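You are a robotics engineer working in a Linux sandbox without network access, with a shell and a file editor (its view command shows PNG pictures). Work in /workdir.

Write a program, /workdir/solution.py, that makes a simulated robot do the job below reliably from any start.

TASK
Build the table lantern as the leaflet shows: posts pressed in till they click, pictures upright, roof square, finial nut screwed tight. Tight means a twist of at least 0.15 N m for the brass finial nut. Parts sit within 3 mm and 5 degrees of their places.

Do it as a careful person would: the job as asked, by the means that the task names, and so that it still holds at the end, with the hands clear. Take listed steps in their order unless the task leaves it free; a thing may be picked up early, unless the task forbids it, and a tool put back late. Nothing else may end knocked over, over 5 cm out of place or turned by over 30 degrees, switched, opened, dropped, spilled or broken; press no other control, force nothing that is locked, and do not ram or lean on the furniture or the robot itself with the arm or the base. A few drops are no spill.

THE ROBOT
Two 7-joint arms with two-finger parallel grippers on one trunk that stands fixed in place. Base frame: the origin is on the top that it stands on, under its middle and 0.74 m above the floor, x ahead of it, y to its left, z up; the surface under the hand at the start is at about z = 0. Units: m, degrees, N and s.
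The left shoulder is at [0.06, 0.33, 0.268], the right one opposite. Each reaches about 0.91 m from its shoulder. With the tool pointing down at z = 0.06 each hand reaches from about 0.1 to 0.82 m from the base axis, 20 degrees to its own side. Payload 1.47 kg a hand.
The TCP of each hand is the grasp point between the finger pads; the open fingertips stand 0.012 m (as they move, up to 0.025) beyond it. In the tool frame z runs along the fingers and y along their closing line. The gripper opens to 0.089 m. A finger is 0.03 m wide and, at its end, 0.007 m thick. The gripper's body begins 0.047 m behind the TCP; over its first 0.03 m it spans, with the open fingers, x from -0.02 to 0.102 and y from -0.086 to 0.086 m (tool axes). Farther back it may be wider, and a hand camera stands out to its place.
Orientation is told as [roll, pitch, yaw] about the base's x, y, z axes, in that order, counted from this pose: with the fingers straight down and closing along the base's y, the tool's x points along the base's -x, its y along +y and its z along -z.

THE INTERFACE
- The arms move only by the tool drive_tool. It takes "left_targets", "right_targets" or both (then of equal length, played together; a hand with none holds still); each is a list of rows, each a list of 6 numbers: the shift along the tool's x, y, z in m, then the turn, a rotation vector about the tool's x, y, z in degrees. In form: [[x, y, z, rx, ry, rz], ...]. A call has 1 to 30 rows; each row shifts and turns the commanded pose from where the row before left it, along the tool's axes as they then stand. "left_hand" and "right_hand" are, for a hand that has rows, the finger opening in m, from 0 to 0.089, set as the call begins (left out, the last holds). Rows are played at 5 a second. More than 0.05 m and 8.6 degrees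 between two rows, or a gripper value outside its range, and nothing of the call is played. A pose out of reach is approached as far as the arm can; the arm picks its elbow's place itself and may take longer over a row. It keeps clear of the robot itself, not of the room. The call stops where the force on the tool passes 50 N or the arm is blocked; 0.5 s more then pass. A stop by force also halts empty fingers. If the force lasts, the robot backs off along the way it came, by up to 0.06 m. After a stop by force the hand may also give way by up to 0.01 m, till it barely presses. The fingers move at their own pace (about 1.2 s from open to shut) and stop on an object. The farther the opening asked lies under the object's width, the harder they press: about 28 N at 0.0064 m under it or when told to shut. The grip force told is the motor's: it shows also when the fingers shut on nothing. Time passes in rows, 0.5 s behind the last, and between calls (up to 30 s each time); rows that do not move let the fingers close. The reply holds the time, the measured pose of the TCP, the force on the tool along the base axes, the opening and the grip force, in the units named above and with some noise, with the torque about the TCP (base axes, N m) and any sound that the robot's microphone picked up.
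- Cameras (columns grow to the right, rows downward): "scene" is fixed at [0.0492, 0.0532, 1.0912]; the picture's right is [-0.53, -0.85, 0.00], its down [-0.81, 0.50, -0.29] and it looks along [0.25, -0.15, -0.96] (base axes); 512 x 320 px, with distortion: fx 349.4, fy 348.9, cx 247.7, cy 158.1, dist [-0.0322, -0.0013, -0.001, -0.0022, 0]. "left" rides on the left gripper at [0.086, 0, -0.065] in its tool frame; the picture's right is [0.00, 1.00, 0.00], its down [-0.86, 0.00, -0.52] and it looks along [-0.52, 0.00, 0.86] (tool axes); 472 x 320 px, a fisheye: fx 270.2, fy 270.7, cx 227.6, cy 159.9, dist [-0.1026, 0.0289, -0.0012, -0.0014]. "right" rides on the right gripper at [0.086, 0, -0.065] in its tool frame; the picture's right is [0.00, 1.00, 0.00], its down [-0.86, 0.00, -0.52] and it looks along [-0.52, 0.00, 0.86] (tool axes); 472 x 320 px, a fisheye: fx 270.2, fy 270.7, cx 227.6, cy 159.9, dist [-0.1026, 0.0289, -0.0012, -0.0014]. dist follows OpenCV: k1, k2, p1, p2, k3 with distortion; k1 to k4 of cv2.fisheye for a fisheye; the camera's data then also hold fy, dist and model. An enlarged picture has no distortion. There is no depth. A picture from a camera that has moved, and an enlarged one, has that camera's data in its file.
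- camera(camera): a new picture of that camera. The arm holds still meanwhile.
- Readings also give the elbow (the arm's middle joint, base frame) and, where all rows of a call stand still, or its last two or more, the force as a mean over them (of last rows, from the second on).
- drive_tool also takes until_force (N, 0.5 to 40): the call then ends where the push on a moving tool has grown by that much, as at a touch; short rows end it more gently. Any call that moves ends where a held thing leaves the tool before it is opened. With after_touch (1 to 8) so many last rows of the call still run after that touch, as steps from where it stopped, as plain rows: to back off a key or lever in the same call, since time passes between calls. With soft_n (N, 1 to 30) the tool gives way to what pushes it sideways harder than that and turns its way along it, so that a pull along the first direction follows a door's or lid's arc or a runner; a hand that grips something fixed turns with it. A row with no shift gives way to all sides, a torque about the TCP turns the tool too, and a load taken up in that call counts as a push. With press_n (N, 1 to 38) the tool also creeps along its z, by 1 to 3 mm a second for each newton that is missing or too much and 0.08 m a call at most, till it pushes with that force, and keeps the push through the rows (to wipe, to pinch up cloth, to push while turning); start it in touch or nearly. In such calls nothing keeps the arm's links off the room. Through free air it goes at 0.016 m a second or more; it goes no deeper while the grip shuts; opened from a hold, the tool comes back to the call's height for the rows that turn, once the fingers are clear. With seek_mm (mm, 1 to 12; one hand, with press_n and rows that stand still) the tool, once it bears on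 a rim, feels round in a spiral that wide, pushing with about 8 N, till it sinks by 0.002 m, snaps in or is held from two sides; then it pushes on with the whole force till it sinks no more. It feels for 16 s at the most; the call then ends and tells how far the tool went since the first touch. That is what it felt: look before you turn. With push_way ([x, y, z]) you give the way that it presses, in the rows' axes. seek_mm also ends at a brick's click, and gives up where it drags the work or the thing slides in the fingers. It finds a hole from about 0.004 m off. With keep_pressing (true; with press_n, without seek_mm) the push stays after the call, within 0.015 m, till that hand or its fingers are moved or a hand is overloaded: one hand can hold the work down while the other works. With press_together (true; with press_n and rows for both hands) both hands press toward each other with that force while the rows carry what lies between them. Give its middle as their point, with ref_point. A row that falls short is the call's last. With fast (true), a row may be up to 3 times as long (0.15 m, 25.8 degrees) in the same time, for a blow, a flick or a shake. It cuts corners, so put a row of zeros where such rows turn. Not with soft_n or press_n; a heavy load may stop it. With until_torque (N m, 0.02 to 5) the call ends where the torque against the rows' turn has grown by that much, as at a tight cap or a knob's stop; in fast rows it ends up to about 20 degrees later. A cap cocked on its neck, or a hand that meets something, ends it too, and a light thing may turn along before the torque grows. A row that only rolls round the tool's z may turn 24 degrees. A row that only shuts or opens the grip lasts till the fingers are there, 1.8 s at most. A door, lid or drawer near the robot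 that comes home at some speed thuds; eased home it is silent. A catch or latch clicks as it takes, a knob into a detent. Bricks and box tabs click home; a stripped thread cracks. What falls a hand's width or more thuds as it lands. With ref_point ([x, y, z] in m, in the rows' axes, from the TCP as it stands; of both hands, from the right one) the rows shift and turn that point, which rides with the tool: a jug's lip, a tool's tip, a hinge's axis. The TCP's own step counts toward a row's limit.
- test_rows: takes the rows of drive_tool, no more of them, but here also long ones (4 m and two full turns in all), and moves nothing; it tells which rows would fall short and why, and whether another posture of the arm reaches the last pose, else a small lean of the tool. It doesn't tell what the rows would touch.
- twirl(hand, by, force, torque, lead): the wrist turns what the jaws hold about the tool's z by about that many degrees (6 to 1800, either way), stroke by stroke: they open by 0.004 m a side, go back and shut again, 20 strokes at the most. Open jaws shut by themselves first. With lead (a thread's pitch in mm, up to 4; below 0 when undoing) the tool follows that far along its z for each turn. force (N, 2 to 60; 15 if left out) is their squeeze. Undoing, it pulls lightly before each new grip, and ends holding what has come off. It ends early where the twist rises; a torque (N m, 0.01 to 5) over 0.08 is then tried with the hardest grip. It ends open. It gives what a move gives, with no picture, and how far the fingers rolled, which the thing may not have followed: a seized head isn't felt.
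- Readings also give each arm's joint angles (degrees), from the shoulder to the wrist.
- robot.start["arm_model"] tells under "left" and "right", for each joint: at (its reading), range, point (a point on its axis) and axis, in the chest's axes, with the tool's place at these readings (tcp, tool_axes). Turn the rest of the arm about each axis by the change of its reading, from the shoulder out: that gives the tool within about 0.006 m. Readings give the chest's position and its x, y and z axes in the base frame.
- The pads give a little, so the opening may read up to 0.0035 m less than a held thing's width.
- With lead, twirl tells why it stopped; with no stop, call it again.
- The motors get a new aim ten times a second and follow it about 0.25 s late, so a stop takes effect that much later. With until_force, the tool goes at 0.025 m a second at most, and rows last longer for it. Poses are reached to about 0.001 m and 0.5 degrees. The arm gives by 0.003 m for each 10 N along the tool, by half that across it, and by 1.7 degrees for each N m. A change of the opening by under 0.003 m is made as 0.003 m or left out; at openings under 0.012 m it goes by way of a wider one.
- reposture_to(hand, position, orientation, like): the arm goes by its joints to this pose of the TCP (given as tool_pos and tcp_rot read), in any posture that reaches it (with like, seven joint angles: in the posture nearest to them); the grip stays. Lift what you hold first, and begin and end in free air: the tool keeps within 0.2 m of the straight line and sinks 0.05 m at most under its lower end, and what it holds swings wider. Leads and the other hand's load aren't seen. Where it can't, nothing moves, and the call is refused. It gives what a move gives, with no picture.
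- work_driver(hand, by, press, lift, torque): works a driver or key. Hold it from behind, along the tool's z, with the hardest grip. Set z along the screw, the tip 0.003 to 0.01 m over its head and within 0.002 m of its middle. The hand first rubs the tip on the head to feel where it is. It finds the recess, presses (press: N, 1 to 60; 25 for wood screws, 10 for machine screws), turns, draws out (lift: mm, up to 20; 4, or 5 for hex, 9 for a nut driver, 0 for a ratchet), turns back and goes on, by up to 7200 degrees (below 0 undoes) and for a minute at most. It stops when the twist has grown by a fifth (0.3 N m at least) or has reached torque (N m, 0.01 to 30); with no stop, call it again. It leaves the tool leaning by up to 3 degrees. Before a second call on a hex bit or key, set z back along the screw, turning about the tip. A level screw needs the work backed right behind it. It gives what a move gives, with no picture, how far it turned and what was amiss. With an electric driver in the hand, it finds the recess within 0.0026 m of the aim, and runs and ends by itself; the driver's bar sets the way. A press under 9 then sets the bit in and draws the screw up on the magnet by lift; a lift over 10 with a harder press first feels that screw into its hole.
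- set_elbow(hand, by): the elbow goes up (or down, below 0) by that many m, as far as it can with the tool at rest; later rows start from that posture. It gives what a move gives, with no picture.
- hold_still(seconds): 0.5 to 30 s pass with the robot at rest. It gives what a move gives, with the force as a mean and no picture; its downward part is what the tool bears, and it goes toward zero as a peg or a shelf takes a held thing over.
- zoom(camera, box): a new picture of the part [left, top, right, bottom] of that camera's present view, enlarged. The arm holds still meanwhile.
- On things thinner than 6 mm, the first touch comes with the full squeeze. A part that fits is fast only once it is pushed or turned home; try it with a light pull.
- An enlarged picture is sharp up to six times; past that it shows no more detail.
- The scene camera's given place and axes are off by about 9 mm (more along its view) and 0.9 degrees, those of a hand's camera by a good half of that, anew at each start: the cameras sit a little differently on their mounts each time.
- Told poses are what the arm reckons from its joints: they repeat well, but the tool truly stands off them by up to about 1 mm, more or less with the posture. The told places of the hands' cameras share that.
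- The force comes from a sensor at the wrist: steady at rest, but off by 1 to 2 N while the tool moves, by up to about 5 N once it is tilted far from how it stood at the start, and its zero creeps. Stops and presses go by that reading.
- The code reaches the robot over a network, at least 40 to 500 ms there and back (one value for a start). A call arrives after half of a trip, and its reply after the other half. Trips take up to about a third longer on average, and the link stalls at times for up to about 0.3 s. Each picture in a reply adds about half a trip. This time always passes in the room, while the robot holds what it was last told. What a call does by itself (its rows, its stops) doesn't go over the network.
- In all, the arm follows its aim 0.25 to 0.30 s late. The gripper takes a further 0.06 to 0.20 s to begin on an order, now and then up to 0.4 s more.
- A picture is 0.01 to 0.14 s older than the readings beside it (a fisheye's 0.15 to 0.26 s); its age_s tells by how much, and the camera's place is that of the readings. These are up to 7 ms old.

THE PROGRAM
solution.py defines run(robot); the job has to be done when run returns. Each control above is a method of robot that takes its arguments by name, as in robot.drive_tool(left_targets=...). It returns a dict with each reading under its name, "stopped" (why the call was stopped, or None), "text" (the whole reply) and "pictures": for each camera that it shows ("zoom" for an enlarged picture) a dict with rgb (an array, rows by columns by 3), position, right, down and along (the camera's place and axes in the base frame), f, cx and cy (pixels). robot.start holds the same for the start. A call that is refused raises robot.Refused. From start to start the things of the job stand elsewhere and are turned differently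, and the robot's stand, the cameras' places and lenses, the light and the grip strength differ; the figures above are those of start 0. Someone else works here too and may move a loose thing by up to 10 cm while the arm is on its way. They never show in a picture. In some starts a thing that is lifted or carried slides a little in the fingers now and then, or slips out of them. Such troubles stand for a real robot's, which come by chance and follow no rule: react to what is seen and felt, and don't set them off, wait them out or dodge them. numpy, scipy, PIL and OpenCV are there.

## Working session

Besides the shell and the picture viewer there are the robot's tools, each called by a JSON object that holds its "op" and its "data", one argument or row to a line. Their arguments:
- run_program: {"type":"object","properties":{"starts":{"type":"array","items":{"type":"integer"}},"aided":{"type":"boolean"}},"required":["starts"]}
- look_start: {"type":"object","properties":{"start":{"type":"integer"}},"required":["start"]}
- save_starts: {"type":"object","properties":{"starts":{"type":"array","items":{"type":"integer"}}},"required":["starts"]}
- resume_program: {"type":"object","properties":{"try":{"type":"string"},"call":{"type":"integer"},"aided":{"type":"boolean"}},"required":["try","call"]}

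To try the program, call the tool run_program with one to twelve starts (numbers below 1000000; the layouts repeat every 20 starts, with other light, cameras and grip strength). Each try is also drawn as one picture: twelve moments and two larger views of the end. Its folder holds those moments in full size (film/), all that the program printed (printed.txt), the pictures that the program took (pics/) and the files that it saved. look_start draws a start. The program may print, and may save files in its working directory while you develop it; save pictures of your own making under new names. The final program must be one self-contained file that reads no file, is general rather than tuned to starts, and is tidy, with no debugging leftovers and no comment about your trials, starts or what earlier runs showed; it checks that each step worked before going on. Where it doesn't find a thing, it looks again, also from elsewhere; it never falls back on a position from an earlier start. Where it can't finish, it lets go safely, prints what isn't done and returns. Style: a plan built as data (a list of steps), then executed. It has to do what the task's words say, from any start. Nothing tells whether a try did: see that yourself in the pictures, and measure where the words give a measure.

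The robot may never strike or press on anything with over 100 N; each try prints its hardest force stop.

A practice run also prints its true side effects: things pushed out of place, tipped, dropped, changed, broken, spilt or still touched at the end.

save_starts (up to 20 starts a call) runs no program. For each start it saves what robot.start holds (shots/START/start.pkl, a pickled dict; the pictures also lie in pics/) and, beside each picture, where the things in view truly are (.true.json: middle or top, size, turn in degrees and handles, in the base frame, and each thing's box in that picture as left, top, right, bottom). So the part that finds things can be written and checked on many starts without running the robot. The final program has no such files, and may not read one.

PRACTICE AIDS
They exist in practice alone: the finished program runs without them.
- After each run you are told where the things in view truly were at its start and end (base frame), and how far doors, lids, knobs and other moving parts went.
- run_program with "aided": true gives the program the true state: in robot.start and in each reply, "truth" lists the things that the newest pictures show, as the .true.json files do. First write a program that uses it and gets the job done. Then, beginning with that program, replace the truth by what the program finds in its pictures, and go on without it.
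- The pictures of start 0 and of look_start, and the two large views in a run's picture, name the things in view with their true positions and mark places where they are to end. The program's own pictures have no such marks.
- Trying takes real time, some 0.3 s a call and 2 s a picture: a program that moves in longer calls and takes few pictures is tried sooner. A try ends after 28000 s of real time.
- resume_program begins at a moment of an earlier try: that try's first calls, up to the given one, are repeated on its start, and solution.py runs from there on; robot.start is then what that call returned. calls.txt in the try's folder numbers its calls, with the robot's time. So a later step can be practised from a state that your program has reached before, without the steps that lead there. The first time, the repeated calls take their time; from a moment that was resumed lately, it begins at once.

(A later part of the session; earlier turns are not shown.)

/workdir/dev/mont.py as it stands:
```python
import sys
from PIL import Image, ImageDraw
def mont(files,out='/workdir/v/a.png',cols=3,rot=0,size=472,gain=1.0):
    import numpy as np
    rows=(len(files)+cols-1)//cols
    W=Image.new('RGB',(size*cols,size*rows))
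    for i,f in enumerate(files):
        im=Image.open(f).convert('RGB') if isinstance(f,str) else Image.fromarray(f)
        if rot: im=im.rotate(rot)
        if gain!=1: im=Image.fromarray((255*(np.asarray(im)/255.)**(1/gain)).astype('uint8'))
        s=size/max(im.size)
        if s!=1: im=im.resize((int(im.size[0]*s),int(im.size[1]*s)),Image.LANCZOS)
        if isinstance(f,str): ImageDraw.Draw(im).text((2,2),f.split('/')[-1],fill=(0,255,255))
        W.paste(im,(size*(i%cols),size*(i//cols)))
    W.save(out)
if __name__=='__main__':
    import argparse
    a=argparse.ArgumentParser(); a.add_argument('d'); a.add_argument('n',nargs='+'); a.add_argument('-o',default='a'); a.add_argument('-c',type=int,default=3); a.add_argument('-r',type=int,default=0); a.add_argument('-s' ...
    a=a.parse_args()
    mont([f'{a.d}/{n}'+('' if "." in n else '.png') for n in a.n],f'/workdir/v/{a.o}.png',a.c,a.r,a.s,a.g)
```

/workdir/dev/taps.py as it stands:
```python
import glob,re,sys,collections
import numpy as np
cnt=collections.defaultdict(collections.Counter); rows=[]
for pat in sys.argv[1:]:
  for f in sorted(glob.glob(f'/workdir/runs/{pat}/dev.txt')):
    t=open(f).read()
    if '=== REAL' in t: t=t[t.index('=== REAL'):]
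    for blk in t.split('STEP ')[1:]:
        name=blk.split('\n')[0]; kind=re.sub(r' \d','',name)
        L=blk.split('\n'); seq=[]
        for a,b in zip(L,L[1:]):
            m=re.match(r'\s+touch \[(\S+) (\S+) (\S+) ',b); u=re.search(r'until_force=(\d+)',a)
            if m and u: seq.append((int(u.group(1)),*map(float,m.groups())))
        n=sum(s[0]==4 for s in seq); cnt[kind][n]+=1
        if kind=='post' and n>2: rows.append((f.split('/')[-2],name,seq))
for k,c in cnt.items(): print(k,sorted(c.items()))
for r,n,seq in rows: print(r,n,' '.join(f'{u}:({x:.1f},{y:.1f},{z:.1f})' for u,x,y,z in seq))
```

```bash
cd /workdir && cat dev/src/a_geom.py dev/src/b_vision.py
```

```text
"""Builds the table lantern of the leaflet: socket, candle, posts, panels, top frame, roof, nut.

Parts are found in the hand cameras by colour and measured by fitting their edges. Each camera is
first calibrated on the lantern's base. Lengths are in metres, angles in radians unless named.
"""
import contextlib
import functools
import itertools
from collections import Counter, namedtuple

import cv2
import numpy as np
from scipy.spatial import ConvexHull
from scipy.spatial.transform import Rotation

DEG = np.pi / 180
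QUARTER = np.pi / 2
MM = 0.001


class Trouble(Exception):
    """A step went wrong in a way that a fresh attempt may mend."""


class Lost(Trouble):
    """A thing is not where it was thought to be."""


class Stuck(Trouble):
    """An arm did not get where it was sent."""


# ---------------------------------------------------------------- poses (4 x 4 matrices)

def pose_of(position=(0, 0, 0), turn=(0, 0, 0)):
    pose = np.eye(4)
    pose[:3, :3] = Rotation.from_rotvec(np.array(turn, float)).as_matrix()
    pose[:3, 3] = position
    return pose


def flat(x=0.0, y=0.0, z=0.0, yaw=0.0):
    return pose_of((x, y, z), (0, 0, yaw))


def inverse(pose):
    return np.linalg.inv(pose)


def carry(pose, points):
    return np.asarray(points, float) @ pose[:3, :3].T + pose[:3, 3]


def shifted(pose, shift):
    return pose_of(shift) @ pose


def raised(pose, height):
    return shifted(pose, (0, 0, height))


def turn_of(pose):
    return Rotation.from_matrix(pose[:3, :3]).as_rotvec()


def yaw_of(pose):
    return np.arctan2(pose[1, 0] - pose[0, 1], pose[0, 0] + pose[1, 1])


def lean_of(pose):
    return np.arccos(np.clip(pose[2, 2], -1, 1))


def upright(pose):
    return flat(*pose[:3, 3], yaw_of(pose))


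def wrap(angle, period=2 * np.pi):
    return (angle + period / 2) % period - period / 2


def apart(a, b):
    """Distance between two poses, seen from above."""
    return np.hypot(*(a[:2, 3] - b[:2, 3]))


DOWN = np.diag([-1.0, 1, -1, 1])        # the tool with its fingers down, closing along y
CORNERS = [(1, 1), (-1, 1), (-1, -1), (1, -1)]


# ---------------------------------------------------------------- shapes of the parts

Item = namedtuple("Item", "shape pose")


def line(a, b, count, trim=0.1):
    """Samples of a straight edge: rows of point and direction."""
    a, b = np.array(a, float), np.array(b, float)
    steps = np.linspace(trim, 1 - trim, count)[:, None]
    return np.hstack([a + (b - a) * steps, np.tile((b - a) / np.linalg.norm(b - a), (count, 1))])


def outline(half_x, half_y, z, count, at=(0, 0), trim=0.1):
    ends = [(at[0] + i * half_x, at[1] + j * half_y, z) for i, j in CORNERS]
    return np.vstack([line(ends[k - 1], ends[k], count, trim) for k in range(4)])


def ring(radius, z, count, at=(0, 0)):
    a = np.arange(count) * 2 * np.pi / count
    return np.column_stack([at[0] + radius * np.cos(a), at[1] + radius * np.sin(a), np.full(count, z),
                            -np.sin(a), np.cos(a), np.zeros(count)])


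def block(half_x, half_y, low, high, at=(0, 0)):
    return np.array([(at[0] + i * half_x, at[1] + j * half_y, z) for i, j in CORNERS for z in (low, high)])


def drum(*levels, at=(0, 0)):
    """Corner points of a round body, from pairs of radius and height."""
    return np.vstack([ring(radius, z, 20, at)[:, :3] for radius, z in levels])


def skin_of(solid, spacing=6 * MM):
    """Points spread over the surface of a convex solid."""
    points = []
    for corners in solid[ConvexHull(solid).simplices]:
        count = int(np.ceil(np.linalg.norm(corners - np.roll(corners, 1, axis=0), axis=1).max() / spacing))
        shares = np.array([(i, j, count - i - j) for i in range(count + 1) for j in range(count + 1 - i)])
        points.append(shares @ corners / count)
    points = np.vstack(points)
    return points[np.unique((points / spacing * 2).round(), axis=0, return_index=True)[1]]


def wall_outline(wall, eye):
    """Edge samples where a smooth round wall turns away from the eye: along its bands and round its bends."""
    radii, heights = wall.T
    level = radii[:-1] + np.diff(radii) * (eye[2] - heights[:-1]) / np.diff(heights)
    distance, bearing = np.hypot(*eye[:2]), np.arctan2(eye[1], eye[0])
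    for k, ((r0, z0), (r1, z1)) in enumerate(zip(wall, wall[1:])):
        if distance > abs(level[k]) + 0.15 * abs(eye[2] - z1):
            for a in bearing + np.arccos(level[k] / distance) * np.array([-1, 1]):
                x, y = np.cos(a), np.sin(a)
                yield line((r0 * x, r0 * y, z0), (r1 * x, r1 * y, z1), 8 if z1 - z0 > 0.012 else 4)
        if k:
            bend = ring(r0, z0, int(r0 / 0.00035))
            toward = bend[:, :2] @ eye[:2] / r0
            yield bend[(toward > level[k - 1]) != (toward > level[k])]


def spots(xs, ys, zs):
    return np.array(list(itertools.product(xs, ys, zs)), float)


class Shape:
    """A rigid thing, given in mm: its sharp edges, its convex solids and its round walls.

    A wall is a list of pairs of radius and height. `probes` tell the thing by colour: each is a colour,
    points, and a weight that is negative where the colour should be absent.
    """

    def __init__(self, edges, solids, walls=(), probes=()):
        self.probes = [(colour, points[:, :3] * MM, weight) for colour, points, weight in probes]
        self.colour = probes[0][0] if probes else None
        self.edges = np.vstack(edges) * [MM, MM, MM, 1, 1, 1] if edges else np.zeros((0, 6))
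        self.walls = [np.array(wall) * MM for wall in walls]
        self.solids = [solid * MM for solid in solids]
        self.faces = [np.unique(ConvexHull(solid).equations.round(7), axis=0) for solid in self.solids]
        self.points = np.vstack(self.solids)
        self.top = self.points[:, 2].max()
        self.radius = np.hypot(*self.points[:, :2].T).max()

    def skin(self):
        return np.vstack([skin_of(solid) for solid in self.solids])

    def samples(self, eye):
        """The edges, with the outlines of the round walls as they show from the eye."""
        return np.vstack([self.edges, *(row for wall in self.walls for row in wall_outline(wall, eye))])

    def hides(self, points, eye):
        """Which of the points lie behind this shape, seen from the eye; all in its own frame."""
        hidden = np.zeros(len(points), bool)
        for faces in self.faces:
            start = points @ faces[:, :3].T + faces[:, 3] + 0.25 * MM
            slope = (eye - points) @ faces[:, :3].T
            cross = -start / np.where(np.abs(slope) < 1e-12, 1e-12, slope)
            enters = np.where(slope < 0, cross, 0).max(axis=1)
            leaves = np.where(slope >= 0, cross, 1).min(axis=1)
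            hidden |= np.maximum(enters, 0) < np.minimum(leaves, 1)
        return hidden


class Group:
    """Several shapes fixed to one another, used like one.

    Only edges within the `levels` count, and only the colours of the `marks`, if any are given.
    """

    def __init__(self, items, levels=(-1, 1), marks=()):
        self.items, self.levels = list(items), levels
        marks = marks or self.items
        self.probes = [(colour, carry(pose, points), weight / len(marks))
                       for shape, pose in marks for colour, points, weight in shape.probes]
        self.points = np.vstack([carry(pose, shape.points) for shape, pose in self.items])
        self.top = self.points[:, 2].max()
        self.radius = np.hypot(*self.points[:, :2].T).max()

    @property
    def skin(self):
        return np.vstack([carry(pose, shape.skin) for shape, pose in self.items])

    def samples(self, eye):
        rows = [(shape.samples(carry(inverse(pose), eye)), pose) for shape, pose in self.items]
        edges = np.vstack([np.hstack([carry(pose, e[:, :3]), e[:, 3:] @ pose[:3, :3].T]) for e, pose in rows])
        return edges[(edges[:, 2] >= self.levels[0]) & (edges[:, 2] <= self.levels[1])]

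    def hides(self, points, eye):
        return np.any([shape.hides(carry(inverse(pose), points), carry(inverse(pose), eye))
                       for shape, pose in self.items], axis=0)


def post_edges():
    edges = [ring(2.2, 167, 10), ring(4, 163, 12), outline(6, 6, 0, 4)]
    for i, j in CORNERS:
        edges.append(outline(3.2, 3.2, 153.7, 3, at=(5.8 * i, 5.8 * j), trim=0.25))
        edges.append(line((8.8 * i, 8.8 * j, 14), (8.8 * i, 8.8 * j, 154), 14, 0.03))
        edges.append(line((6 * i, 6 * j, 0), (6 * i, 6 * j, 14), 3))
        edges.append(line((3 * i, 9 * j, 14), (9 * i, 9 * j, 14), 2, 0.3))
        edges.append(line((9 * i, 3 * j, 14), (9 * i, 9 * j, 14), 2, 0.3))
    return edges


HOLES = [(50 * i, 50 * j) for i, j in CORNERS]
BASE = Shape([outline(68, 68, 30, 16, trim=0.05), ring(24, 30, 32)]
             + [outline(6.3, 6.3, 30, 4, hole, 0.25) for hole in HOLES],
             [block(68, 68, 12, 30), block(75, 75, 0, 12)],
             probes=[("red", np.vstack([outline(61, 61, 30, 5), ring(35, 30, 12)]), 1),
                     ("red", outline(84, 84, 30, 5), -0.6), ("red", ring(12, 20, 6), -0.4)])
SOCKET = Shape([ring(23.1, 34, 40), ring(20.25, 34, 40), ring(23.1, 1, 40)],
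               [drum((23.1, 1), (23.1, 34), (22, 0))], walls=[[(23.1, 2), (23.1, 34)]],
               probes=[("brass", np.vstack([ring(18, 30, 10), ring(8, 20, 3)]), 1), ("brass", ring(36, 20, 10), -1)])
CANDLE = Shape([ring(17, 61.5, 40), ring(18.3, 1.5, 40)],
               [drum((17.3, 0), (18.3, 1.5), (18.5, 59), (17, 61.5)), drum((2, 61.5), (4.4, 67), (0.5, 80))],
               walls=[[(18.3, 2), (18.5, 59), (17, 61.5)], [(2.5, 62.5), (4.4, 67), (0.8, 79)]],
               probes=[("white", np.vstack([ring(12, 60, 8), ring(8, 30, 4)]), 1), ("white", ring(34, 40, 10), -1)])
POST = Shape(post_edges(),
             [block(6, 6, 0, 14), block(5, 5, 14, 154), drum((4, 154), (4, 163), (2.2, 167))]
             + [block(3.2, 3.2, 14, 154, (5.8 * i, 5.8 * j)) for i, j in CORNERS], walls=[[(4, 154), (4, 163)]],
             probes=[("brown", spots([0], [0], range(40, 150, 16)), 1), ("brown", ring(24, 136, 8), -0.5),
                     ("brown", ring(24, 56, 8), -0.5)])
PANEL = Shape([line((-44.5, 1.8 * j, z), (44.5, 1.8 * j, z), 16, 0.03) for j in (-1, 1) for z in (0, 139)]
              + [line((44.5 * i, -1.8, z), (44.5 * i, 1.8, z), 12, 0.3) for i in (-1, 1) for z in (0, 139)]
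              + [line((44.5 * i, 1.8 * j, 0), (44.5 * i, 1.8 * j, 139), 14, 0.03) for i, j in CORNERS],
              [block(44.5, 1.8, 0, 139)],
              probes=[("red", spots([-36, -12, 12, 36], [-3, 3], [136]), 1), ("red", spots([-42, 42], [0], [88, 112]), 0.5),
                      ("red", spots([-24, 0, 24], [-22, 22], [136]), -1), ("red", spots([-58, 58], [0], [112, 136]), -0.4)])
FRAME = Shape([outline(64, 64, 16, 16, trim=0.05), outline(64, 64, 0, 8), ring(2.7, 72, 12)]
              + [outline(14, 36, 16, 8, (26 * i, 0)) for i in (-1, 1)]
              + [ring(4.8, 16, 12, hole) for hole in HOLES],
              [block(12, 64, 0, 16, (x, 0)) for x in (-52, 0, 52)]
              + [block(64, 14, 0, 16, (0, y)) for y in (-50, 50)] + [drum((3, 16), (3, 72))], walls=[[(3, 16), (3, 71)]],
              probes=[("red", outline(56, 56, 16, 5), 1), ("red", outline(76, 76, 16, 5), -0.6),
                      ("red", spots([-26, 26], [-20, 0, 20], [8]), -0.4)])
ROOF = Shape([outline(75, 75, 4, 20, trim=0.03), ring(4, 44, 16), ring(15, 44, 16)],
             [np.vstack([block(75, 75, 0, 4), block(18, 18, 27, 28)]), drum((15, 28), (15, 44))],
             probes=[("black", np.vstack([outline(68, 68, 8, 5), ring(40, 20, 8)]), 1), ("black", outline(86, 86, 0, 5), -1)])
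NUT = Shape([ring(12.8, 0, 36), ring(3, 0, 12)],
            [drum((12.8, 0), (12.8, 17), (9, 24), (2, 30))], walls=[[(12.8, 0), (12.8, 17), (9, 24), (2, 30)]],
            probes=[("brass", ring(6, 14, 6), 1), ("brass", ring(22, 14, 10), -1)])
POST_HOLDER = Shape([outline(100, 30, 22, 16)], [block(100, 30, 0, 22)],
                    probes=[("brown", spots([-125, 125], [0], [56, 136]), -1)])
PANEL_HOLDER = Shape([outline(50, 95, 30, 16)], [block(50, 95, 0, 30)],
                     probes=[("red", spots([-30, 0, 30], [-124, -116, 116, 124], [144]), -2)])
LEAFLET = Shape([line((-97, -210, 0), (-97, 210, 0), 30)],
                [np.vstack([block(97, 210, 0, 2), block(2, 210, 263, 265, (55, 0))])],
                probes=[("white", spots([-97 + 0.57 * z], range(-200, 201, 50), [z]), 1 / 3) for z in (10, 60, 120)]
                + [("white", spots([-112], range(-200, 201, 50), [0]), -0.5), ("white", spots([-80, -60], [-225, 225], [40]), -0.5)])
ROUND = (SOCKET, CANDLE, NUT)

# What is to be found on the table besides the base. Things that stand together form one lot.
LOTS = {
    "leaflet": [Item(LEAFLET, flat())],
    "panels": [Item(PANEL_HOLDER, flat())] + [Item(PANEL, flat(0, y, 0.006)) for y in (-0.072, -0.024, 0.024, 0.072)],
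    "posts": [Item(POST_HOLDER, flat())] + [Item(POST, flat(x, 0, 0.008)) for x in (-0.075, -0.025, 0.025, 0.075)],
    "frame": [Item(FRAME, flat())],
    "roof": [Item(ROOF, flat())],
    "candle": [Item(CANDLE, flat())],
    "socket": [Item(SOCKET, flat())],
    "nut": [Item(NUT, flat())],
}


def fingertip(opening):
    """How far the fingertips stand beyond the TCP."""
    return 0.0255 - 0.0135 * ((opening - 0.012) / 0.077) ** 2


def finger_shape(opening):
    """The fingers in the tool's frame, a little swollen, for telling what they hide."""
    gap, tip = opening / 2 / MM, fingertip(opening) / MM
    solids = []
    for side in (-1, 1):
        solids.append(block(17, 5, tip - 44, tip + 2, (0, side * (gap + 4))))
        solids.append(block(14, 9, tip - 50, tip - 2, (0, side * (gap + 9))))
        solids.append(block(19, 45, -60, tip - 38, (0, side * (gap + 41))))
    return Shape([], solids + [block(37, 60, -120, -44)])


def gripper_boxes(opening):
    """Boxes round the gripper and all the space behind it: from x, to x, half width, and z of the front."""
    half, tip = opening / 2, fingertip(opening)
    return [(-0.016, 0.016, half + 0.009, tip), (-0.016, 0.016, half + 0.019, tip - 0.025),
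            (-0.02, 0.02, half + 0.036, tip - 0.048), (-0.037, 0.037, min(half + 0.05, 0.087), -0.04),
            (0, 0.108, 0.03, -0.047), (-0.057, 0.05, 0.055, -0.08)]


def gripper_corners(opening):
    return np.vstack([spots([back, front], [-side, side], [end]) for back, front, side, end in gripper_boxes(opening)])


# ---------------------------------------------------------------- pictures and edge fitting

Fit = namedtuple("Fit", "pose score count")
X, Y, Z, ROLL, PITCH, YAW = range(6)    # the freedoms of a pose


class View:
    """A picture with its camera, whose `told` pose is corrected by `mount`."""

    def __init__(self, picture, told, mount, in_front=()):
        self.told = told
        self.focal = np.array([picture["f"], picture.get("fy", picture["f"])])
        self.centre = np.array([picture["cx"], picture["cy"]])
        self.fisheye = picture["dist"] if picture.get("model") == "fisheye" else None
        self.rgb = np.asarray(picture["rgb"])
        self.size = np.array(self.rgb.shape[1::-1])
        self.tone = 16 * np.sqrt(self.rgb.astype(np.float32) + 8)
        self.smooth = cv2.GaussianBlur(self.tone, (0, 0), 1.0)
        self.in_front, self.maps = list(in_front), {}
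        self.set_mount(mount)

    def set_mount(self, mount):
        self.pose = self.told @ pose_of(mount[:3], mount[3:])
        self.eye = self.pose[:3, 3]

    def project(self, points):
        local = (points - self.eye) @ self.pose[:3, :3]
        if self.fisheye is None:
            scale = 1 / np.maximum(local[..., 2], 1e-6)
        else:
            radius = np.hypot(local[..., 0], local[..., 1]) + 1e-12
            angle = np.minimum(np.arctan2(radius, local[..., 2]), 1.4)
            scale = angle * np.polyval([*self.fisheye[::-1], 1], angle ** 2) / radius
        return local[..., :2] * scale[..., None] * self.focal + self.centre

    def pixel_size(self, point):
        return np.linalg.norm(point - self.eye) / self.focal[0]

    def shows(self, points, items=()):
        """Which of the points are in the picture and behind none of the items."""
        pixels = self.project(points)
        seen = np.all((pixels > 4) & (pixels < self.size - 5), axis=1)
        for shape, pose in [*items, *self.in_front]:
            back = inverse(pose)
            seen[seen] = ~shape.hides(carry(back, points[seen]), carry(back, self.eye))
        return seen

    def visible_edges(self, item, others):
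        """The item's edge samples that show, in its own frame."""
        edges = item.shape.samples(carry(inverse(item.pose), self.eye))
        return edges[self.shows(carry(item.pose, edges[:, :3]), [item, *others])]

    def project_edges(self, edges, pose):
        """Pixels of the edge samples, and the edges' normals in the picture."""
        pixels = self.project(carry(pose, edges[:, :3]))
        along = self.project(carry(pose, edges[:, :3] + 0.1 * MM * edges[:, 3:])) - pixels
        along /= np.linalg.norm(along, axis=1, keepdims=True) + 1e-12
        return pixels, along[:, ::-1] * [-1, 1]

    def edge_offsets(self, pixels, normals, spread):
        """How far along each normal the likeliest edge lies, and how strong it is."""
        steps = np.arange(-2 * spread - 2, 2 * spread + 2.1, 0.5)
        across = pixels[:, None] + normals[:, None] * steps[None, :, None]
        profile = sum(sample(self.smooth, across + k * (normals[:, ::-1] * [1, -1])[:, None]) for k in (-2, 0, 2))
        slope = np.linalg.norm(profile[:, 2:] - profile[:, :-2], axis=2) / 3
        before, here, after, steps = slope[:, :-2], slope[:, 1:-1], slope[:, 2:], steps[2:-2]
        merit = ((here >= before) & (here > after)) * here ** 0.7 * np.exp(-0.5 * (steps / spread) ** 2)
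        best = np.arange(len(pixels)), merit.argmax(axis=1)
        bend = np.minimum(before[best] - 2 * here[best] + after[best], -1e-6)
        offset = steps[best[1]] + np.clip(0.25 * (before[best] - after[best]) / bend, -0.5, 0.5)
        return offset, here[best] * (merit[best] > 0)

    def edge_maps(self, blur):
        """Edge strength across each of eight directions."""
        if blur in self.maps:
            return self.maps[blur]
        image = cv2.GaussianBlur(self.tone, (0, 0), max(1.0, blur / 2))
        dx, dy = (cv2.Sobel(image, cv2.CV_32F, *order) / 8 for order in ((1, 0), (0, 1)))
        maps = []
        for a in np.arange(8) * np.pi / 8:
            across = np.linalg.norm(dx * np.cos(a) + dy * np.sin(a), axis=2)
            along = np.linalg.norm(dy * np.cos(a) - dx * np.sin(a), axis=2)
            strength = np.maximum(across - 0.5 * along, 0)
            maps.append(cv2.GaussianBlur(255 * strength / (strength + 5), (0, 0), blur / 2))
        return self.maps.setdefault(blur, np.round(maps).astype(np.uint8))


def sample(image, pixels):
    pixels = pixels.astype(np.float32)
    return cv2.remap(image, pixels[..., 0], pixels[..., 1], cv2.INTER_LINEAR, borderMode=cv2.BORDER_REPLICATE)


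def nudged(pose, change, frame):
    """The pose shifted along and turned about the axes of a frame."""
    return frame @ pose_of(change[:3], change[3:]) @ inverse(frame) @ pose


def grid_search(views, item, spans, others, frame, budget=3000, finest=0.5 * MM):
    """The pose, within the span of each freedom, at which the item's edges meet most edges.

    Returns it with the mean strength of these edges and the step of the grid.
    """
    offset = inverse(frame) @ item.pose
    levers = [1, 1, 1, *(np.linalg.norm(np.cross(axis, carry(offset, item.shape.points)), axis=1).max() for axis in np.eye(3))]
    travel = np.array([spans[k] * levers[k] for k in spans])
    pixel = min(view.pixel_size(frame[:3, 3]) for view in views)
    step = max(finest, pixel, (np.prod(2 * travel) / budget) ** (1 / len(spans)))
    axes = [np.linspace(-spans[k], spans[k], 2 * int(np.ceil(t / step)) + 1) for k, t in zip(spans, travel)]
    changes = np.zeros((np.prod([len(axis) for axis in axes]), 6))
    changes[:, list(spans)] = list(itertools.product(*axes))
    turns, shifts = frame[:3, :3] @ Rotation.from_rotvec(changes[:, 3:]).as_matrix(), carry(frame, changes[:, :3])
    total, count = np.zeros(len(changes)), 1
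    for view in views:
        edges = view.visible_edges(item, others)
        if len(edges) == 0:
            continue
        normals = view.project_edges(edges, item.pose)[1]
        way = np.round(np.arctan2(normals[:, 1], normals[:, 0]) * 8 / np.pi).astype(int) % 8
        maps = view.edge_maps(max(1, round(0.7 * step / view.pixel_size(frame[:3, 3]))))
        points, count = carry(offset, edges[:, :3]), count + len(edges)
        for first in range(0, len(changes), 50):
            some = slice(first, first + 50)
            pixels = view.project(points @ turns[some].transpose(0, 2, 1) + shifts[some, None])
            pixels = np.clip(pixels + 0.5, 0, view.size - 1).astype(int)
            total[some] += maps[way, pixels[..., 1], pixels[..., 0]].sum(axis=1)
    return nudged(item.pose, changes[total.argmax()], frame), total.max() / count, step


def edge_weights(offsets, strengths, spread):
    return np.clip(strengths / 8 - 0.2, 0, 1) / (1 + (2 * offsets / spread) ** 2) ** 2


def fit(views, item, spans, others=(), frame=None):
    """Fits an item to the pictures. `spans` tells, for each freedom that it has, how far it may be off.

    The freedoms are those of `frame`, or else the item's own. The score is the share of its visible edges
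    that the pictures bear out.
    """
    frame, free = item.pose if frame is None else frame, list(spans)
    pose, _, step = grid_search(views, item, spans, others, frame)
    if step > 1.2 * max(MM, views[0].pixel_size(frame[:3, 3])):
        pose, _, step = grid_search(views, Item(item.shape, pose), {k: spans[k] / 2.5 for k in free}, others, frame)
    prior = np.diag([1 / spans[k] ** 2 for k in free])
    moved = np.zeros(len(free))
    for turn, slack in enumerate(np.geomspace(step, 0.3 * MM, 7)):
        if turn % 3 == 0:
            shown = [(view, view.visible_edges(Item(item.shape, pose), others)) for view in views]
            shown = [(view, edges) for view, edges in shown if len(edges)]
        normal, pull, borne = prior.copy(), -prior @ moved, []
        for view, edges in shown:
            spread = max(1.5, slack / view.pixel_size(frame[:3, 3]))
            pixels, normals = view.project_edges(edges, pose)
            offsets, strengths = view.edge_offsets(pixels, normals, spread)
            slopes = np.column_stack([
                ((view.project(carry(nudged(pose, np.eye(6)[k] * 1e-5, frame), edges[:, :3])) - pixels)
                 * normals).sum(axis=1) / 1e-5 for k in free])
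            weighted = slopes.T * edge_weights(offsets, strengths, spread)
            normal, pull = normal + weighted @ slopes, pull + weighted @ offsets
            borne += list((np.abs(offsets) < spread) & (strengths > 2.5))
        change = np.zeros(6)
        change[free] = np.linalg.solve(normal, pull)
        moved += change[free]
        pose = nudged(pose, change, frame)
    return Fit(pose, float(np.mean(borne)) if borne else 0.0, len(borne))


def calibrate(views, sightings):
    """The camera's mount and the base's pose that agree best with all the views of the base.

    `sightings` holds the base's pose as fitted to each view alone. The arm is allowed a small error of
    its own in each view. Returns the mount, the pose and the share of the edges that were borne out.
    """
    yaw = yaw_of(sightings[0])
    start = np.array([0, 0, 0, 0, 0, 0, *sightings[0][:2, 3], yaw, *np.zeros(3 * len(views))])
    prior = np.diag(1 / np.array([4 * MM] * 3 + [0.4 * DEG] * 3 + [1] * 3 + [0.1 * MM] * 3 * len(views)) ** 2)
    x = start.copy()

    def pose_in(k, x):
        views[k].set_mount(x[:6])
        return shifted(flat(x[6], x[7], 0, x[8]), x[9 + 3 * k:12 + 3 * k])

    for turn in range(5):
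        normal, pull, borne = prior.copy(), prior @ (start - x), []
        for k, view in enumerate(views):
            seen = pose_in(k, x) if turn else sightings[k] @ flat(yaw=round((yaw - yaw_of(sightings[k])) / QUARTER) * QUARTER)
            edges = view.visible_edges(Item(BASE, seen), ())
            pixels, normals = view.project_edges(edges, seen)
            offsets, strengths = view.edge_offsets(pixels, normals, 2.0)
            targets = pixels + normals * offsets[:, None]

            def misses(x):
                points = carry(pose_in(k, x), edges[:, :3])
                return ((targets - view.project(points)) * normals).sum(axis=1)

            slopes = np.column_stack([(misses(x - 1e-6 * unit) - misses(x)) / 1e-6 for unit in np.eye(len(x))])
            weighted = slopes.T * edge_weights(offsets, strengths, 2.0)
            normal, pull = normal + weighted @ slopes, pull + weighted @ misses(x)
            borne += list((np.abs(offsets) < 1.5) & (strengths > 2.5))
        x += np.linalg.solve(normal, pull)
    return x[:6], flat(x[6], x[7], 0, x[8]), float(np.mean(borne))
```

```bash
cd /workdir && cat dev/src/z_dev.py dev/build.py dev/t35.py dev/t36.py dev/ed.py; ls dev/ih | wc -l; df -h /workdir | tail -1; cp runs/041_start1000/solution.py solution.py
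```

```text
# ================================================================ DEV ONLY
import pickle as _pk, os as _os, time as _time
_fit, _n = fit, [0]
def overlay(view, item, others=(), col=(0, 255, 0), im=None):
    if im is None: im = cv2.resize((255 * (view.rgb / 255.) ** 0.7).astype('uint8'), None, fx=1.5, fy=1.5, interpolation=cv2.INTER_CUBIC)
    e = view.visible_edges(item, others)
    for u in view.project(carry(item.pose, e[:, :3])):
        cv2.circle(im, tuple(int(round((c * 1.5 + .25) * 16)) for c in u), 18, col, -1, cv2.LINE_AA, 4)
    return im
def shape_name(s):
    if isinstance(s, Group): return '+'.join(dict.fromkeys(shape_name(i.shape)[:4] for i in s.items))
    return next((k for k, v in globals().items() if v is s), '?')
def show(p): return f"[{p[0,3]*1e3:.1f} {p[1,3]*1e3:.1f} {p[2,3]*1e3:.1f} | {np.round(turn_of(flat(yaw=-yaw_of(p))@p)[:2]/DEG,1)} yaw {yaw_of(p)/DEG:.1f}]"
SAVE_FITS = True
def fit(views, item, spans, others=(), frame=None):
    r = _fit(views, item, spans, others, frame); pivot = (0, 0, 0) if frame is None else (inverse(item.pose) @ frame)[:3, 3]
    if SAVE_FITS and getattr(views[0], 'tag', None) is not None:
        tag = views[0].tag; _n[0] += 1
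        d = inverse(item.pose) @ r.pose; piv = np.array(pivot, float)
        print(f"    fit {tag} {shape_name(item.shape)} {show(r.pose)} d={np.round((carry(d,piv)-piv)*1e3,1)} {np.round(turn_of(d)/DEG,1)} score {r.score:.2f} n {r.count}")
        _os.makedirs('fits', exist_ok=True)
        name = f'fits/{tag}.jpg'
        if _os.path.exists(name): name = f'fits/{tag}_{_n[0]}.jpg'
        cv2.imwrite(name, overlay(views[0], Item(item.shape, r.pose), others)[..., ::-1])
    return r
_look = Hand.look
def _look2(self, *a, **k):
    v = _look(self, *a, **k); v.tag = self.robot.n; return v
Hand.look = _look2
class Spy:
    def __init__(s, robot):
        s._r = robot; s.start = robot.start; s.Refused = robot.Refused; s.n = 0; s.truth = {}
        s.f = open('log.pkl', 'wb'); _pk.dump(('start', {}, robot.start), s.f)
    def __getattr__(s, name):
        def call(**k):
            try: r = getattr(s._r, name)(**k)
            except s.Refused as e:
                _pk.dump((name, k, ('refused', str(e))), s.f); s.f.flush(); print('   REFUSED', name, e); raise
            s.n += 1; _pk.dump((name, k, r), s.f); s.f.flush()
            if 'truth' in r: s.last_truth = r['truth']
            if name == 'test_rows' and 'every row' not in r['text']: print(f'  #{s.n} test:', r['text'][:260])
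            if name not in ('zoom', 'camera', 'test_rows'):
                h = k.get('hand') or ('left' if 'left_targets' in k else 'right' if 'right_targets' in k else getattr(s, 'h', 'left')); s.h = h
                opts = ' '.join(f'{a}={round(b,4) if isinstance(b,float) else b}' for a, b in k.items() if not a.endswith('targets') and a != 'hand')
                extra = ' / '.join(l for l in r['text'].split('\n') if not l.startswith(('left_', 'right_', 'chest', 'clock', 'left joints', 'right joints', 'head pan')))
                extra = extra.replace("the force on the tool changed by as much as was asked", "FORCE").replace("; the commanded pose now lies on the row's line, as far along as the tool got", "")
                print(f"  #{s.n} {r['clock']:.0f}s {name[:5]} {h[0]}{len(k.get(h+'_targets',[]))} {opts} p={np.round(np.array(r[h+'_tool_pos'])*1e3,1).tolist()} r={r[h+'_tcp_rot']} F={r[h+'_force']} T={r[h+'_torque']} o={r[h+'_opening']*1e3:.1f} g={r[h+'_gripper_force']} J={[round(j) for j in r[h+'_joint angles']]} {extra}".replace(', ', ','))
            return r
        return call
def _dump(items): return [(shape_name(s), p) for s, p in items]
def _undump(items): return [Item(globals()[s], p) for s, p in items]
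def save_job(job, name, **more):
    _os.makedirs('states', exist_ok=True)
    _pk.dump(dict(n=job.robot.n, base=job.base, lots={k: _dump(v) for k, v in job.lots.items()}, missing=job.missing, surveys=job.surveys, surveyed=job.surveyed, built=_dump(job.built), more=more, stray=job.stray, walls=(job.far, job.right),
                  hands=[dict(mount=h.mount, cal=h.calibrated, aim=h.aim, trust=h.readings, camera=h.camera, origin=h.origin, load=h.load and _dump([h.load])) for h in job.hands]), open(f'states/{name}.pkl', 'wb'))
    print(f'=== state {name} at call {job.robot.n}')
def load_job(robot, run_dir, name):
    st = _pk.load(open(f'/workdir/runs/{run_dir}/states/{name}.pkl', 'rb')); now = robot.start
    first = glob.glob(f'/workdir/runs/*_start{run_dir.split("start")[1]}/log.pkl')
    robot.start = next(r for r in (_pk.load(open(f, 'rb'))[2] for f in sorted(first)) if r['clock'] == 0)
    job = Job(robot); job.base, job.lots, job.built = st['base'], {k: _undump(v) for k, v in st['lots'].items()}, _undump(st['built']); robot.n = st['n']
    job.stray = st.get('stray'); job.far, job.right = st.get('walls', (.75, -.7))
    job.missing, job.surveys, job.surveyed = st['missing'], st['surveys'], st['surveyed']
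    for h, d in zip(job.hands, st['hands']):
        h.read(now); h.mount, h.calibrated, h.aim, h.readings, h.camera, h.origin, h.load = d['mount'], d['cal'], d['aim'], d['trust'], d['camera'], d['origin'], d['load'] and _undump(d['load'])[0]
    return job
import glob
def _wrap(cls, name, before=None, after=None, static=False):
    old = getattr(cls, name)
    def new(*a, **k):
        if before: before(*a, **k)
        r = old(*a, **k)
        if after: after(r, *a, **k)
        return r
    setattr(cls, name, staticmethod(new) if static else new)
_target = [None]
def _step(job, step):
    save_job(job, f's{[s.name for s in PLAN].index(step.name)}'); print('STEP', step.name)
_wrap(Job, 'carry_out', _step)
_wrap(Job, 'recover', lambda job, step, t: save_job(job, f'r{job.robot.n}'))
_wrap(Job, 'insert', lambda h, t, *a: _target.__setitem__(0, t), static=True)
_wrap(Hand, 'sink', None, lambda r, h, *a: h.load and _target[0] is not None and print('    touch', show(inverse(_target[0]) @ h.held().pose)))
_wrap(Job, 'calibrate', None, lambda r, job, h, w: print('CAL', h.name, np.round(h.mount[:3] * 1e3, 2), np.round(h.mount[3:] / DEG, 2), show(job.base)))
_wrap(Job, 'choose', None, lambda r, job, step: print('    chose', r.hand.name, show(r.tool @ DOWN), 'pen', r.penalty, 'polar', np.round(r.hand.polar(r.tool)[[0, 3]] / [1, DEG], 2), 'room', round(1e3 * r.hand.room(r.tool, step.kind.gap, job.obstacles([r.tool], .15, r.item)), 1), 'cost', round(r.cost * 1e3, 1)))
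def _quiet(*a):
    global SAVE_FITS; SAVE_FITS = False
def _found(r, S, lot, taken):
    global SAVE_FITS; SAVE_FITS = True
    print('    find', shape_name(lot[-1].shape), len(lot), f'{min(r[0][1:] or r[0]):.2f}', np.round(r[0], 1), show(r[1][0].pose), f'moved {apart(r[1][0].pose, lot[0].pose)*1e3:.0f}')
_wrap(Survey, 'find', _quiet, _found)
_wrap(Survey, 'strays', None, lambda r, *a: print('    strays', [show(p) for p in r[:3]]))
_locate = locate
def locate(views, kind, place, others):
    global SAVE_FITS; SAVE_FITS = False; t = _time.process_time(); r = _locate(views, kind, place, others); SAVE_FITS = True
    print(f'    locate {views[0].tag} {show(r.pose)} tilt {lean_of(r.pose)/DEG:.0f} score {r.score:.2f} n {r.count} cpu {_time.process_time()-t:.0f}')
    _os.makedirs('fits', exist_ok=True)
    for v in views: cv2.imwrite(f'fits/{v.tag}.jpg', overlay(v, Item(kind.shape, r.pose), others)[..., ::-1])
    return r
_old_load = [None]
_wrap(Job, 'check_load', lambda job, h, k: _old_load.__setitem__(0, h.load.pose), lambda r, job, h, k: print('    in hand moved', np.round((h.load.pose - _old_load[0])[:3, 3] * 1e3, 1), np.round(turn_of(h.load.pose @ inverse(_old_load[0])) / DEG, 1)))
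_run = run
def run(robot):
    t = _time.process_time()
    import contextlib
    with open('dev.txt', 'w', buffering=1) as f, contextlib.redirect_stdout(f):
        try: _run(Spy(robot))
        finally:
            print('cpu', round(_time.process_time() - t))
    for l in open('dev.txt'):
        if not l.startswith((' ', 'CAL', 'STEP', '===')): print(l[:200].rstrip())

import sys,glob
parts=sorted(glob.glob('/workdir/dev/src/[a-y]_*.py'))
src=''.join(open(p).read() for p in parts)
extra=[a for a in sys.argv[1:] if a.endswith('.py')]
for e in extra: src+='\n'+open(e).read()
if 'final' not in sys.argv: src+=open('/workdir/dev/src/z_dev.py').read()
compile(src,'solution.py','exec')
open('/workdir/solution.py','w').write(src)
print('built',len(src.split('\n')),'lines')
"""benchmark of the in-hand fit; args: kind prefix, run glob"""
exec(open('/workdir/dev/off.py').read())
def cases(kind,pat='*'):
    for f in sorted(glob.glob(f'/workdir/dev/ih/{pat}.pkl')):
        for o in pickle.load(open(f,'rb')):
            if o['step'].startswith(kind): yield o
def views_of(o): return [View(p,o['told'],o['mount'],[Item(finger_shape(o['opening']),o['pose'])]) for p in o['pics']]
def kind_of(o): return next(s for s in PLAN if s.name==o['step']).kind
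if __name__=='__main__':
    want=[('029_start66','post 3'),('029_start66','post 4'),('032_start51','post 4'),('036_start263','post 2'),('040_start308','post 1'),('040_start308','post 3'),('042_start1006','post 2'),('042_start1006','post 3')]
    ims=[]
    for run,st in want:
        o=next(cases(st,run)); V=views_of(o); it=Item(POST,o['pose']@o['load'])
        for v in V:
            v.in_front=[]; k=6 if v is V[0] else 2.5
            im=overlay(v,it,k=k); c=(v.project(carry(it.pose,[(0,0,10*MM)]))[0]*k).astype(int); h=int(0.024/v.pixel_size(it.pose[:3,3])*k)
            ims.append(cv2.warpAffine(im,np.float32([[1,0,h-c[0]],[0,1,h-c[1]]]),(2*h,2*h))); print(run,st,v.size,v.focal,c/k)
    mont(ims,cols=4,size=360)
exec(open('/workdir/dev/t35.py').read().split("if __name__")[0])
import collections
def edges2(n=10,m=5,core=5):
    edges = [ring(2.2, 167, 10), ring(4, 163, 12), outline(6, 6, 0, n), outline(5,5,14,core,trim=.3)]
    for i, j in CORNERS:
        edges.append(outline(3.2, 3.2, 153.7, 3, at=(5.8 * i, 5.8 * j), trim=0.25))
        edges.append(line((8.8 * i, 8.8 * j, 14), (8.8 * i, 8.8 * j, 154), 14, 0.03))
        edges.append(line((6 * i, 6 * j, 0), (6 * i, 6 * j, 14), 3))
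        edges.append(line((3 * i, 9 * j, 14), (9 * i, 9 * j, 14), m, 0.2))
        edges.append(line((9 * i, 3 * j, 14), (9 * i, 9 * j, 14), m, 0.2))
    return np.vstack(edges)*[MM,MM,MM,1,1,1]
E0=POST.edges
def load_fit(o,views,kind):
    load=o['load']; held=o['pose']@load
    for v in views: v.in_front=[]
    grasp=inverse(load); yaw=yaw_of(grasp@DOWN); play=max(0.01,kind.play+kind.grip-load[2,3])
    body=Item(Group([Item(kind.shape,flat(yaw=-yaw))]),held@flat(z=0.003-play/2,yaw=yaw))
    spans={X:0.4*MM,Y:1.5*MM,Z:0.003+play/2,PITCH:2*DEG}; frame=body.pose@flat(z=kind.grip)
    found=fit(views,body,spans,(),frame)
    if found.score<.65:
        other=fit(views,body,{**spans,X:5*MM,PITCH:8*DEG},(),frame); found=other if other.score>found.score+.12 else found
    seen=inverse(o['pose'])@found.pose@flat(yaw=-yaw)
    return np.r_[(seen-load)[:3,3]*1e3,turn_of(seen@inverse(load))[1]/DEG,found.score]
if __name__=='__main__':
    R=collections.defaultdict(list)
    for o in cases('post',sys.argv[1]):
        V=views_of(o); res=[]
        for E,vs in ((E0,V[:1]),(edges2(),V[:1]),(edges2(),V)):
            POST.edges=E; res.append(load_fit(o,vs,KINDS['post']))
        R[o['run'],o['hand']].append((o['step'],o['taps'],np.array(res)))
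    pickle.dump(dict(R),open('/workdir/dev/t36.pkl','wb'))
    dev=[]
    for k,v in R.items():
        A=np.array([a for _,_,a in v]); ok=np.abs(A[:,2,0])<8; A=A[ok]
        if len(A)>1: dev+=list((A-A.mean(0))*np.sqrt(len(A)/(len(A)-1)))
    print('scatter',np.round(np.std(dev,0),2)); A=np.array([a for v in R.values() for _,_,a in v]); A=A[np.abs(A[:,2,0])<8]
    print('mean',np.round(A.mean(0),2)); print('sd',np.round(A.std(0),2))
    for k,v in R.items():
        for st,t,a in v:
            if t>1 or np.abs(a[:,0]).max()>1.6: print(k,st,t,*[np.round(x,1) for x in a])
def edit(p):
    global s,path
    path='/workdir/'+p; s=open(path).read()
def rep(a,b,n=1):
    global s
    assert s.count(a)==n,(a,s.count(a))
    s=s.replace(a,b)
def between(a,b,new):
    global s
    i=s.index(a); j=s.index(b,i); s=s[:i]+new+s[j:]
def save(): open(path,'w').write(s)
53
/dev/vda        252G   14G   68G  17% /
```

```bash
cd /workdir && cat runs/041_start1006/printed.txt; grep -n "" runs/041_start1006/calls.txt | sed -n '250,330p' | cut -c1-170; cat dev/off.py; cat dev/t37.py
```

```text
post 3: the post is not where it was
post 3: no post is within reach
post 3: the post was not found
post 3: the post was not found
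post 3: the post was not found
post 3: the post was not found
Stopped, as the post was not found. Not done: post 3, post 4, panel 1, panel 2, panel 3, panel 4, top frame, roof, finial nut.
250:250 547.8 s drive_tool
251:251 547.9 s camera
252:252 548.1 s test_rows
253:253 551.3 s drive_tool
254:254 551.4 s camera
255:255 551.5 s test_rows
256:256 556.2 s drive_tool
257:257 556.3 s camera
258:258 556.5 s test_rows
259:259 559.3 s drive_tool
260:260 559.3 s camera
261:261 592.6 s drive_tool
262:262 592.7 s test_rows
263:263 598.6 s drive_tool
264:264 598.6 s camera
265:265 598.8 s test_rows
266:266 602.5 s drive_tool
267:267 602.5 s camera
268:268 602.7 s test_rows
269:269 606.0 s drive_tool
270:270 606.0 s camera
271:271 606.2 s test_rows
272:272 609.3 s drive_tool
273:273 609.4 s camera
274:274 611.4 s drive_tool
275:275 612.6 s set_elbow
276:276 612.8 s test_rows
277:277 619.5 s drive_tool
278:278 620.7 s drive_tool
279:279 620.8 s camera
280:280 621.0 s test_rows
281:281 624.2 s drive_tool
282:282 624.3 s camera
283:283 624.5 s test_rows
284:284 628.3 s drive_tool
285:285 628.4 s camera
286:286 628.5 s test_rows
287:287 631.2 s drive_tool
288:288 631.3 s camera
289:289 664.5 s drive_tool
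290:290 664.7 s test_rows
291:291 670.9 s drive_tool
292:292 671.0 s camera
293:293 671.2 s test_rows
294:294 675.1 s drive_tool
295:295 675.2 s camera
296:296 675.4 s test_rows
297:297 679.0 s drive_tool
298:298 679.1 s camera
299:299 679.3 s test_rows
300:300 682.3 s drive_tool
301:301 682.4 s camera
302:302 684.5 s drive_tool
303:303 685.6 s set_elbow
304:304 685.8 s test_rows
305:305 692.5 s drive_tool
306:306 693.6 s drive_tool
307:307 693.7 s camera
308:308 693.9 s test_rows
309:309 697.3 s drive_tool
310:310 697.4 s camera
311:311 697.6 s test_rows
312:312 701.2 s drive_tool
313:313 701.3 s camera
314:314 701.5 s test_rows
315:315 704.1 s drive_tool
316:316 704.2 s camera
317:317 736.0 s drive_tool
318:318 736.1 s test_rows
319:319 742.2 s drive_tool
320:320 742.3 s camera
321:321 742.4 s test_rows
322:322 746.4 s drive_tool
323:323 746.5 s camera
324:324 746.6 s test_rows
325:325 750.1 s drive_tool
326:326 750.2 s camera
327:327 750.3 s test_rows
328:328 753.4 s drive_tool
329:329 753.4 s camera
330:330 755.1 s drive_tool
"""offline helpers: load the current source and logs"""
import glob,pickle,sys,json,os
sys.path.insert(0,'/workdir/dev')
exec(''.join(open(p).read() for p in sorted(glob.glob('/workdir/dev/src/[a-y]_*.py'))))
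from mont import mont
def overlay(view, item, others=(), col=(0, 255, 0), im=None, k=1.5):
    if im is None: im = cv2.resize((255 * (view.rgb / 255.) ** 0.7).astype('uint8'), None, fx=k, fy=k, interpolation=cv2.INTER_CUBIC)
    e = view.visible_edges(item, others)
    for u in view.project(carry(item.pose, e[:, :3])):
        cv2.circle(im, tuple(int(round((c * k + (k-1)/2) * 16)) for c in u), 18, col, -1, cv2.LINE_AA, 4)
    return im
def show(p): return f"[{p[0,3]*1e3:.1f} {p[1,3]*1e3:.1f} {p[2,3]*1e3:.1f} | {np.round(turn_of(flat(yaw=-yaw_of(p))@p)[:2]/DEG,2)} yaw {yaw_of(p)/DEG:.2f}]"
def log(run):
    f=open(f'/workdir/runs/{run}/log.pkl','rb'); out=[]
    while True:
        try: r=pickle.load(f)
        except EOFError: return out
        if not isinstance(r[2],tuple): out.append(r)
class Fake:
    def __init__(s,start): s.start=start
def view_of(L,n,name,mount):
    h=Hand(Fake(L[0][2]),name); h.mount=np.array(mount)
    k=n-1
    while name+'_tool_pos' not in L[k][2] or L[k][0] in('zoom','camera'): k-=1
    h.read(L[k][2]); p=list(L[n][2]['pictures'].values())[0]
    return View(p,h.pose@h.camera,h.mount,[Item(finger_shape(h.opening),h.pose)]),h
exec(open('/workdir/dev/t35.py').read().split("if __name__")[0])
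out=[]
for i,o in enumerate(cases('post','03[68]*')):
    if i%3: continue
    a,b=views_of(o); s=a.focal[0]/b.focal[0]
    M=np.float32([[s,0,a.centre[0]-s*b.centre[0]],[0,s,a.centre[1]-s*b.centre[1]]])
    ga=cv2.warpAffine(a.tone.mean(2),M,tuple(b.size),flags=cv2.INTER_CUBIC|cv2.WARP_INVERSE_MAP); gb=cv2.GaussianBlur(b.tone.mean(2),(0,0),1.2)
    m=cv2.warpAffine(np.ones(a.size[::-1],'uint8'),M,tuple(b.size),flags=cv2.INTER_NEAREST|cv2.WARP_INVERSE_MAP); m=cv2.erode(m,np.ones((15,15)))
    try: _,W=cv2.findTransformECC(gb,ga,np.eye(2,3,dtype='float32'),cv2.MOTION_AFFINE,(3,60,1e-6),m,3)
    except cv2.error: continue
    c=W@[236,236,1]-236; out.append((*(c*s/(1-s)),s,W[0,0],W[1,1])); print(o['run'],o['hand'],np.round(c*s,2),np.round(out[-1],4))
print(np.median(out,0))
```

```bash
cd /workdir && awk '/STEP post 3/,/STEP post 4/' runs/042_start1006/dev.txt | cut -c1-230; python3 dev/taps.py '03*' | tail -30
```

```text
STEP post 3
  #124 250s set_e l0 by=0.3 p=[273.0,-122.4,249.6] r=[-0.1,-0.1,45.7] F=[0.0,0.1,0.3] T=[-0.01,-0.01,0.01] o=40.0 g=0.1 J=[36,6,30,108,-3,68,-67] left hand out of reach,approached as far as the arm can: row 1
    chose left [429.5 94.7 142.0 | [0. 0.] yaw 89.4] pen 0 polar [  0.44 121.86] room 96.3 cost 25.4
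  #126 252s drive l11 left_hand=0.04 p=[429.4,94.8,250.1] r=[-0.1,-0.1,89.3] F=[-0.1,-0.1,0.4] T=[0.01,-0.02,0.0] o=40.0 g=0.0 J=[19,-7,13,121,2,66,-60] 
    fit 127 POST [430.6 95.4 8.0 | [0. 0.] yaw -90.8] d=[-0.7  1.1  0. ] [ 0.   0.  -0.2] score 0.86 n 99
  #128 255s drive l3 until_force=6 p=[430.6,94.7,210.0] r=[-0.1,-0.2,89.3] F=[0.1,0.2,0.7] T=[-0.03,0.01,0.0] o=40.0 g=0.1 J=[19,-5,13,125,1,59,-59] 
  #129 258s drive l4 until_force=6 p=[430.7,94.9,142.1] r=[-0.1,-0.2,89.3] F=[-0.1,0.2,0.7] T=[-0.03,-0.02,0.0] o=40.0 g=0.1 J=[19,1,14,131,0,48,-58] 
  #130 260s drive l2 left_hand=0.0 p=[430.7,94.9,142.0] r=[-0.1,-0.2,89.3] F=[0.0,0.2,0.7] T=[-0.04,0.0,0.0] o=17.9 g=28.2 J=[19,1,14,131,0,48,-58] 
  #131 261s drive l4  p=[430.9,95.4,172.5] r=[-0.1,-0.1,89.3] F=[0.2,0.1,0.6] T=[-0.02,0.02,-0.01] o=17.9 g=28.1 J=[19,-2,14,129,0,53,-59] 
  #133 266s drive l21  p=[342.4,-51.9,211.3] r=[-0.1,0.2,135.5] F=[0.1,0.2,0.2] T=[-0.04,0.02,0.0] o=17.9 g=27.7 J=[27,2,27,118,-1,60,10] 
    fit 134 POST [343.6 -50.9 77.9 | [-0.1  0.4] yaw 135.5] d=[ 0.4 -1.3 18.6] [-0.   0.2 -0. ] score 0.79 n 105
    in hand moved [ 0.1 -0.7 -0.6] [0. 0. 0.]
    fit 135 BASE+SOCK+CAND+POST [271.0 -51.8 -0.0 | [0. 0.] yaw 135.7] d=[ 0.9  0.3 -0. ] [0.  0.  0.1] score 0.90 n 164
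  #136 269s drive l5  p=[341.1,-51.8,169.4] r=[-0.1,0.2,135.5] F=[0.3,0.2,0.5] T=[-0.03,0.03,0.0] o=17.9 g=27.9 J=[27,5,27,122,-3,54,11] 
  #137 271s drive l10 until_force=4 p=[341.8,-52.5,151.4] r=[-0.2,0.3,135.5] F=[0.9,0.6,1.0] T=[0.01,-0.12,0.01] o=17.9 g=27.8 J=[28,7,27,123,-4,51,12] stopped in row 7 (left hand): FORCE
    touch [1.5 0.1 2.0 | [ 0.2 -0.3] yaw -0.2]
  #138 275s drive l21 until_force=19 p=[344.6,-53.6,136.5] r=[0.0,0.6,135.7] F=[0.3,1.2,1.5] T=[-0.06,-0.02,0.03] o=17.9 g=28.4 J=[28,8,26,124,-5,48,13] heard: snap / stopped in row 15 (left hand): FORCE
    touch [5.0 0.8 -12.9 | [-0.  -0.6] yaw 0.0]
  #139 276s drive l2 left_hand=0.04 p=[344.6,-53.6,136.6] r=[0.0,0.6,135.7] F=[0.0,0.1,1.1] T=[-0.02,0.0,0.0] o=40.0 g=0.0 J=[28,8,26,124,-5,48,13] 
  #140 278s drive l7  p=[343.6,-53.2,249.7] r=[0.0,0.6,135.7] F=[0.0,0.1,0.5] T=[-0.02,-0.01,0.01] o=40.0 g=0.0 J=[27,0,27,113,0,66,9] 
=== state s5 at call 140
STEP post 4
socket [(1, 43), (3, 1)]
candle [(1, 44)]
post [(1, 173), (3, 1), (7, 1), (16, 1)]
panel [(1, 171), (16, 1), (55, 1), (106, 1)]
top frame [(0, 2), (1, 41)]
roof [(1, 40), (3, 1)]
finial nut [(0, 1), (1, 38), (3, 2), (4, 1), (16, 1)]
032_start51 post 4 4:(1.4,1.3,14.5) 9:(0.7,0.4,14.4) 4:(1.0,-0.0,14.4) 4:(0.2,1.5,14.3) 4:(-0.1,0.3,14.3) 4:(1.8,0.5,14.0) 4:(-1.1,0.4,14.1) 4:(1.3,-1.7,14.0) 4:(2.4,-0.5,13.9) 4:(2.4,0.9,13.7) 4:(1.0,1.4,13.8) 4:(-0.1,1.9,13.9) 4:(-1.5,1.4,13.5) 4:(-2.3,-0.3,13.5) 4:(-2.0,-1.5,13.2) 4:(0.5,-2.1,13.4) 4:(0.3,-0.7,1.6) 19:(3.9,-1.4,-11.2)
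032_start92 post 3 4:(-0.7,0.4,12.2) 9:(-1.3,0.2,11.7) 4:(-1.0,1.8,14.4) 4:(-0.8,-0.5,1.7) 19:(0.1,-0.9,-1.5)
036_start263 post 2 4:(-0.1,-0.1,13.7) 9:(-0.2,-0.1,13.6) 4:(-1.2,0.7,13.9) 4:(-0.3,-0.5,13.6) 4:(0.8,0.4,13.5) 4:(-0.8,-0.2,13.7) 4:(1.4,-0.2,13.4) 4:(-1.8,0.9,0.9) 19:(-2.8,0.2,-2.3)
```

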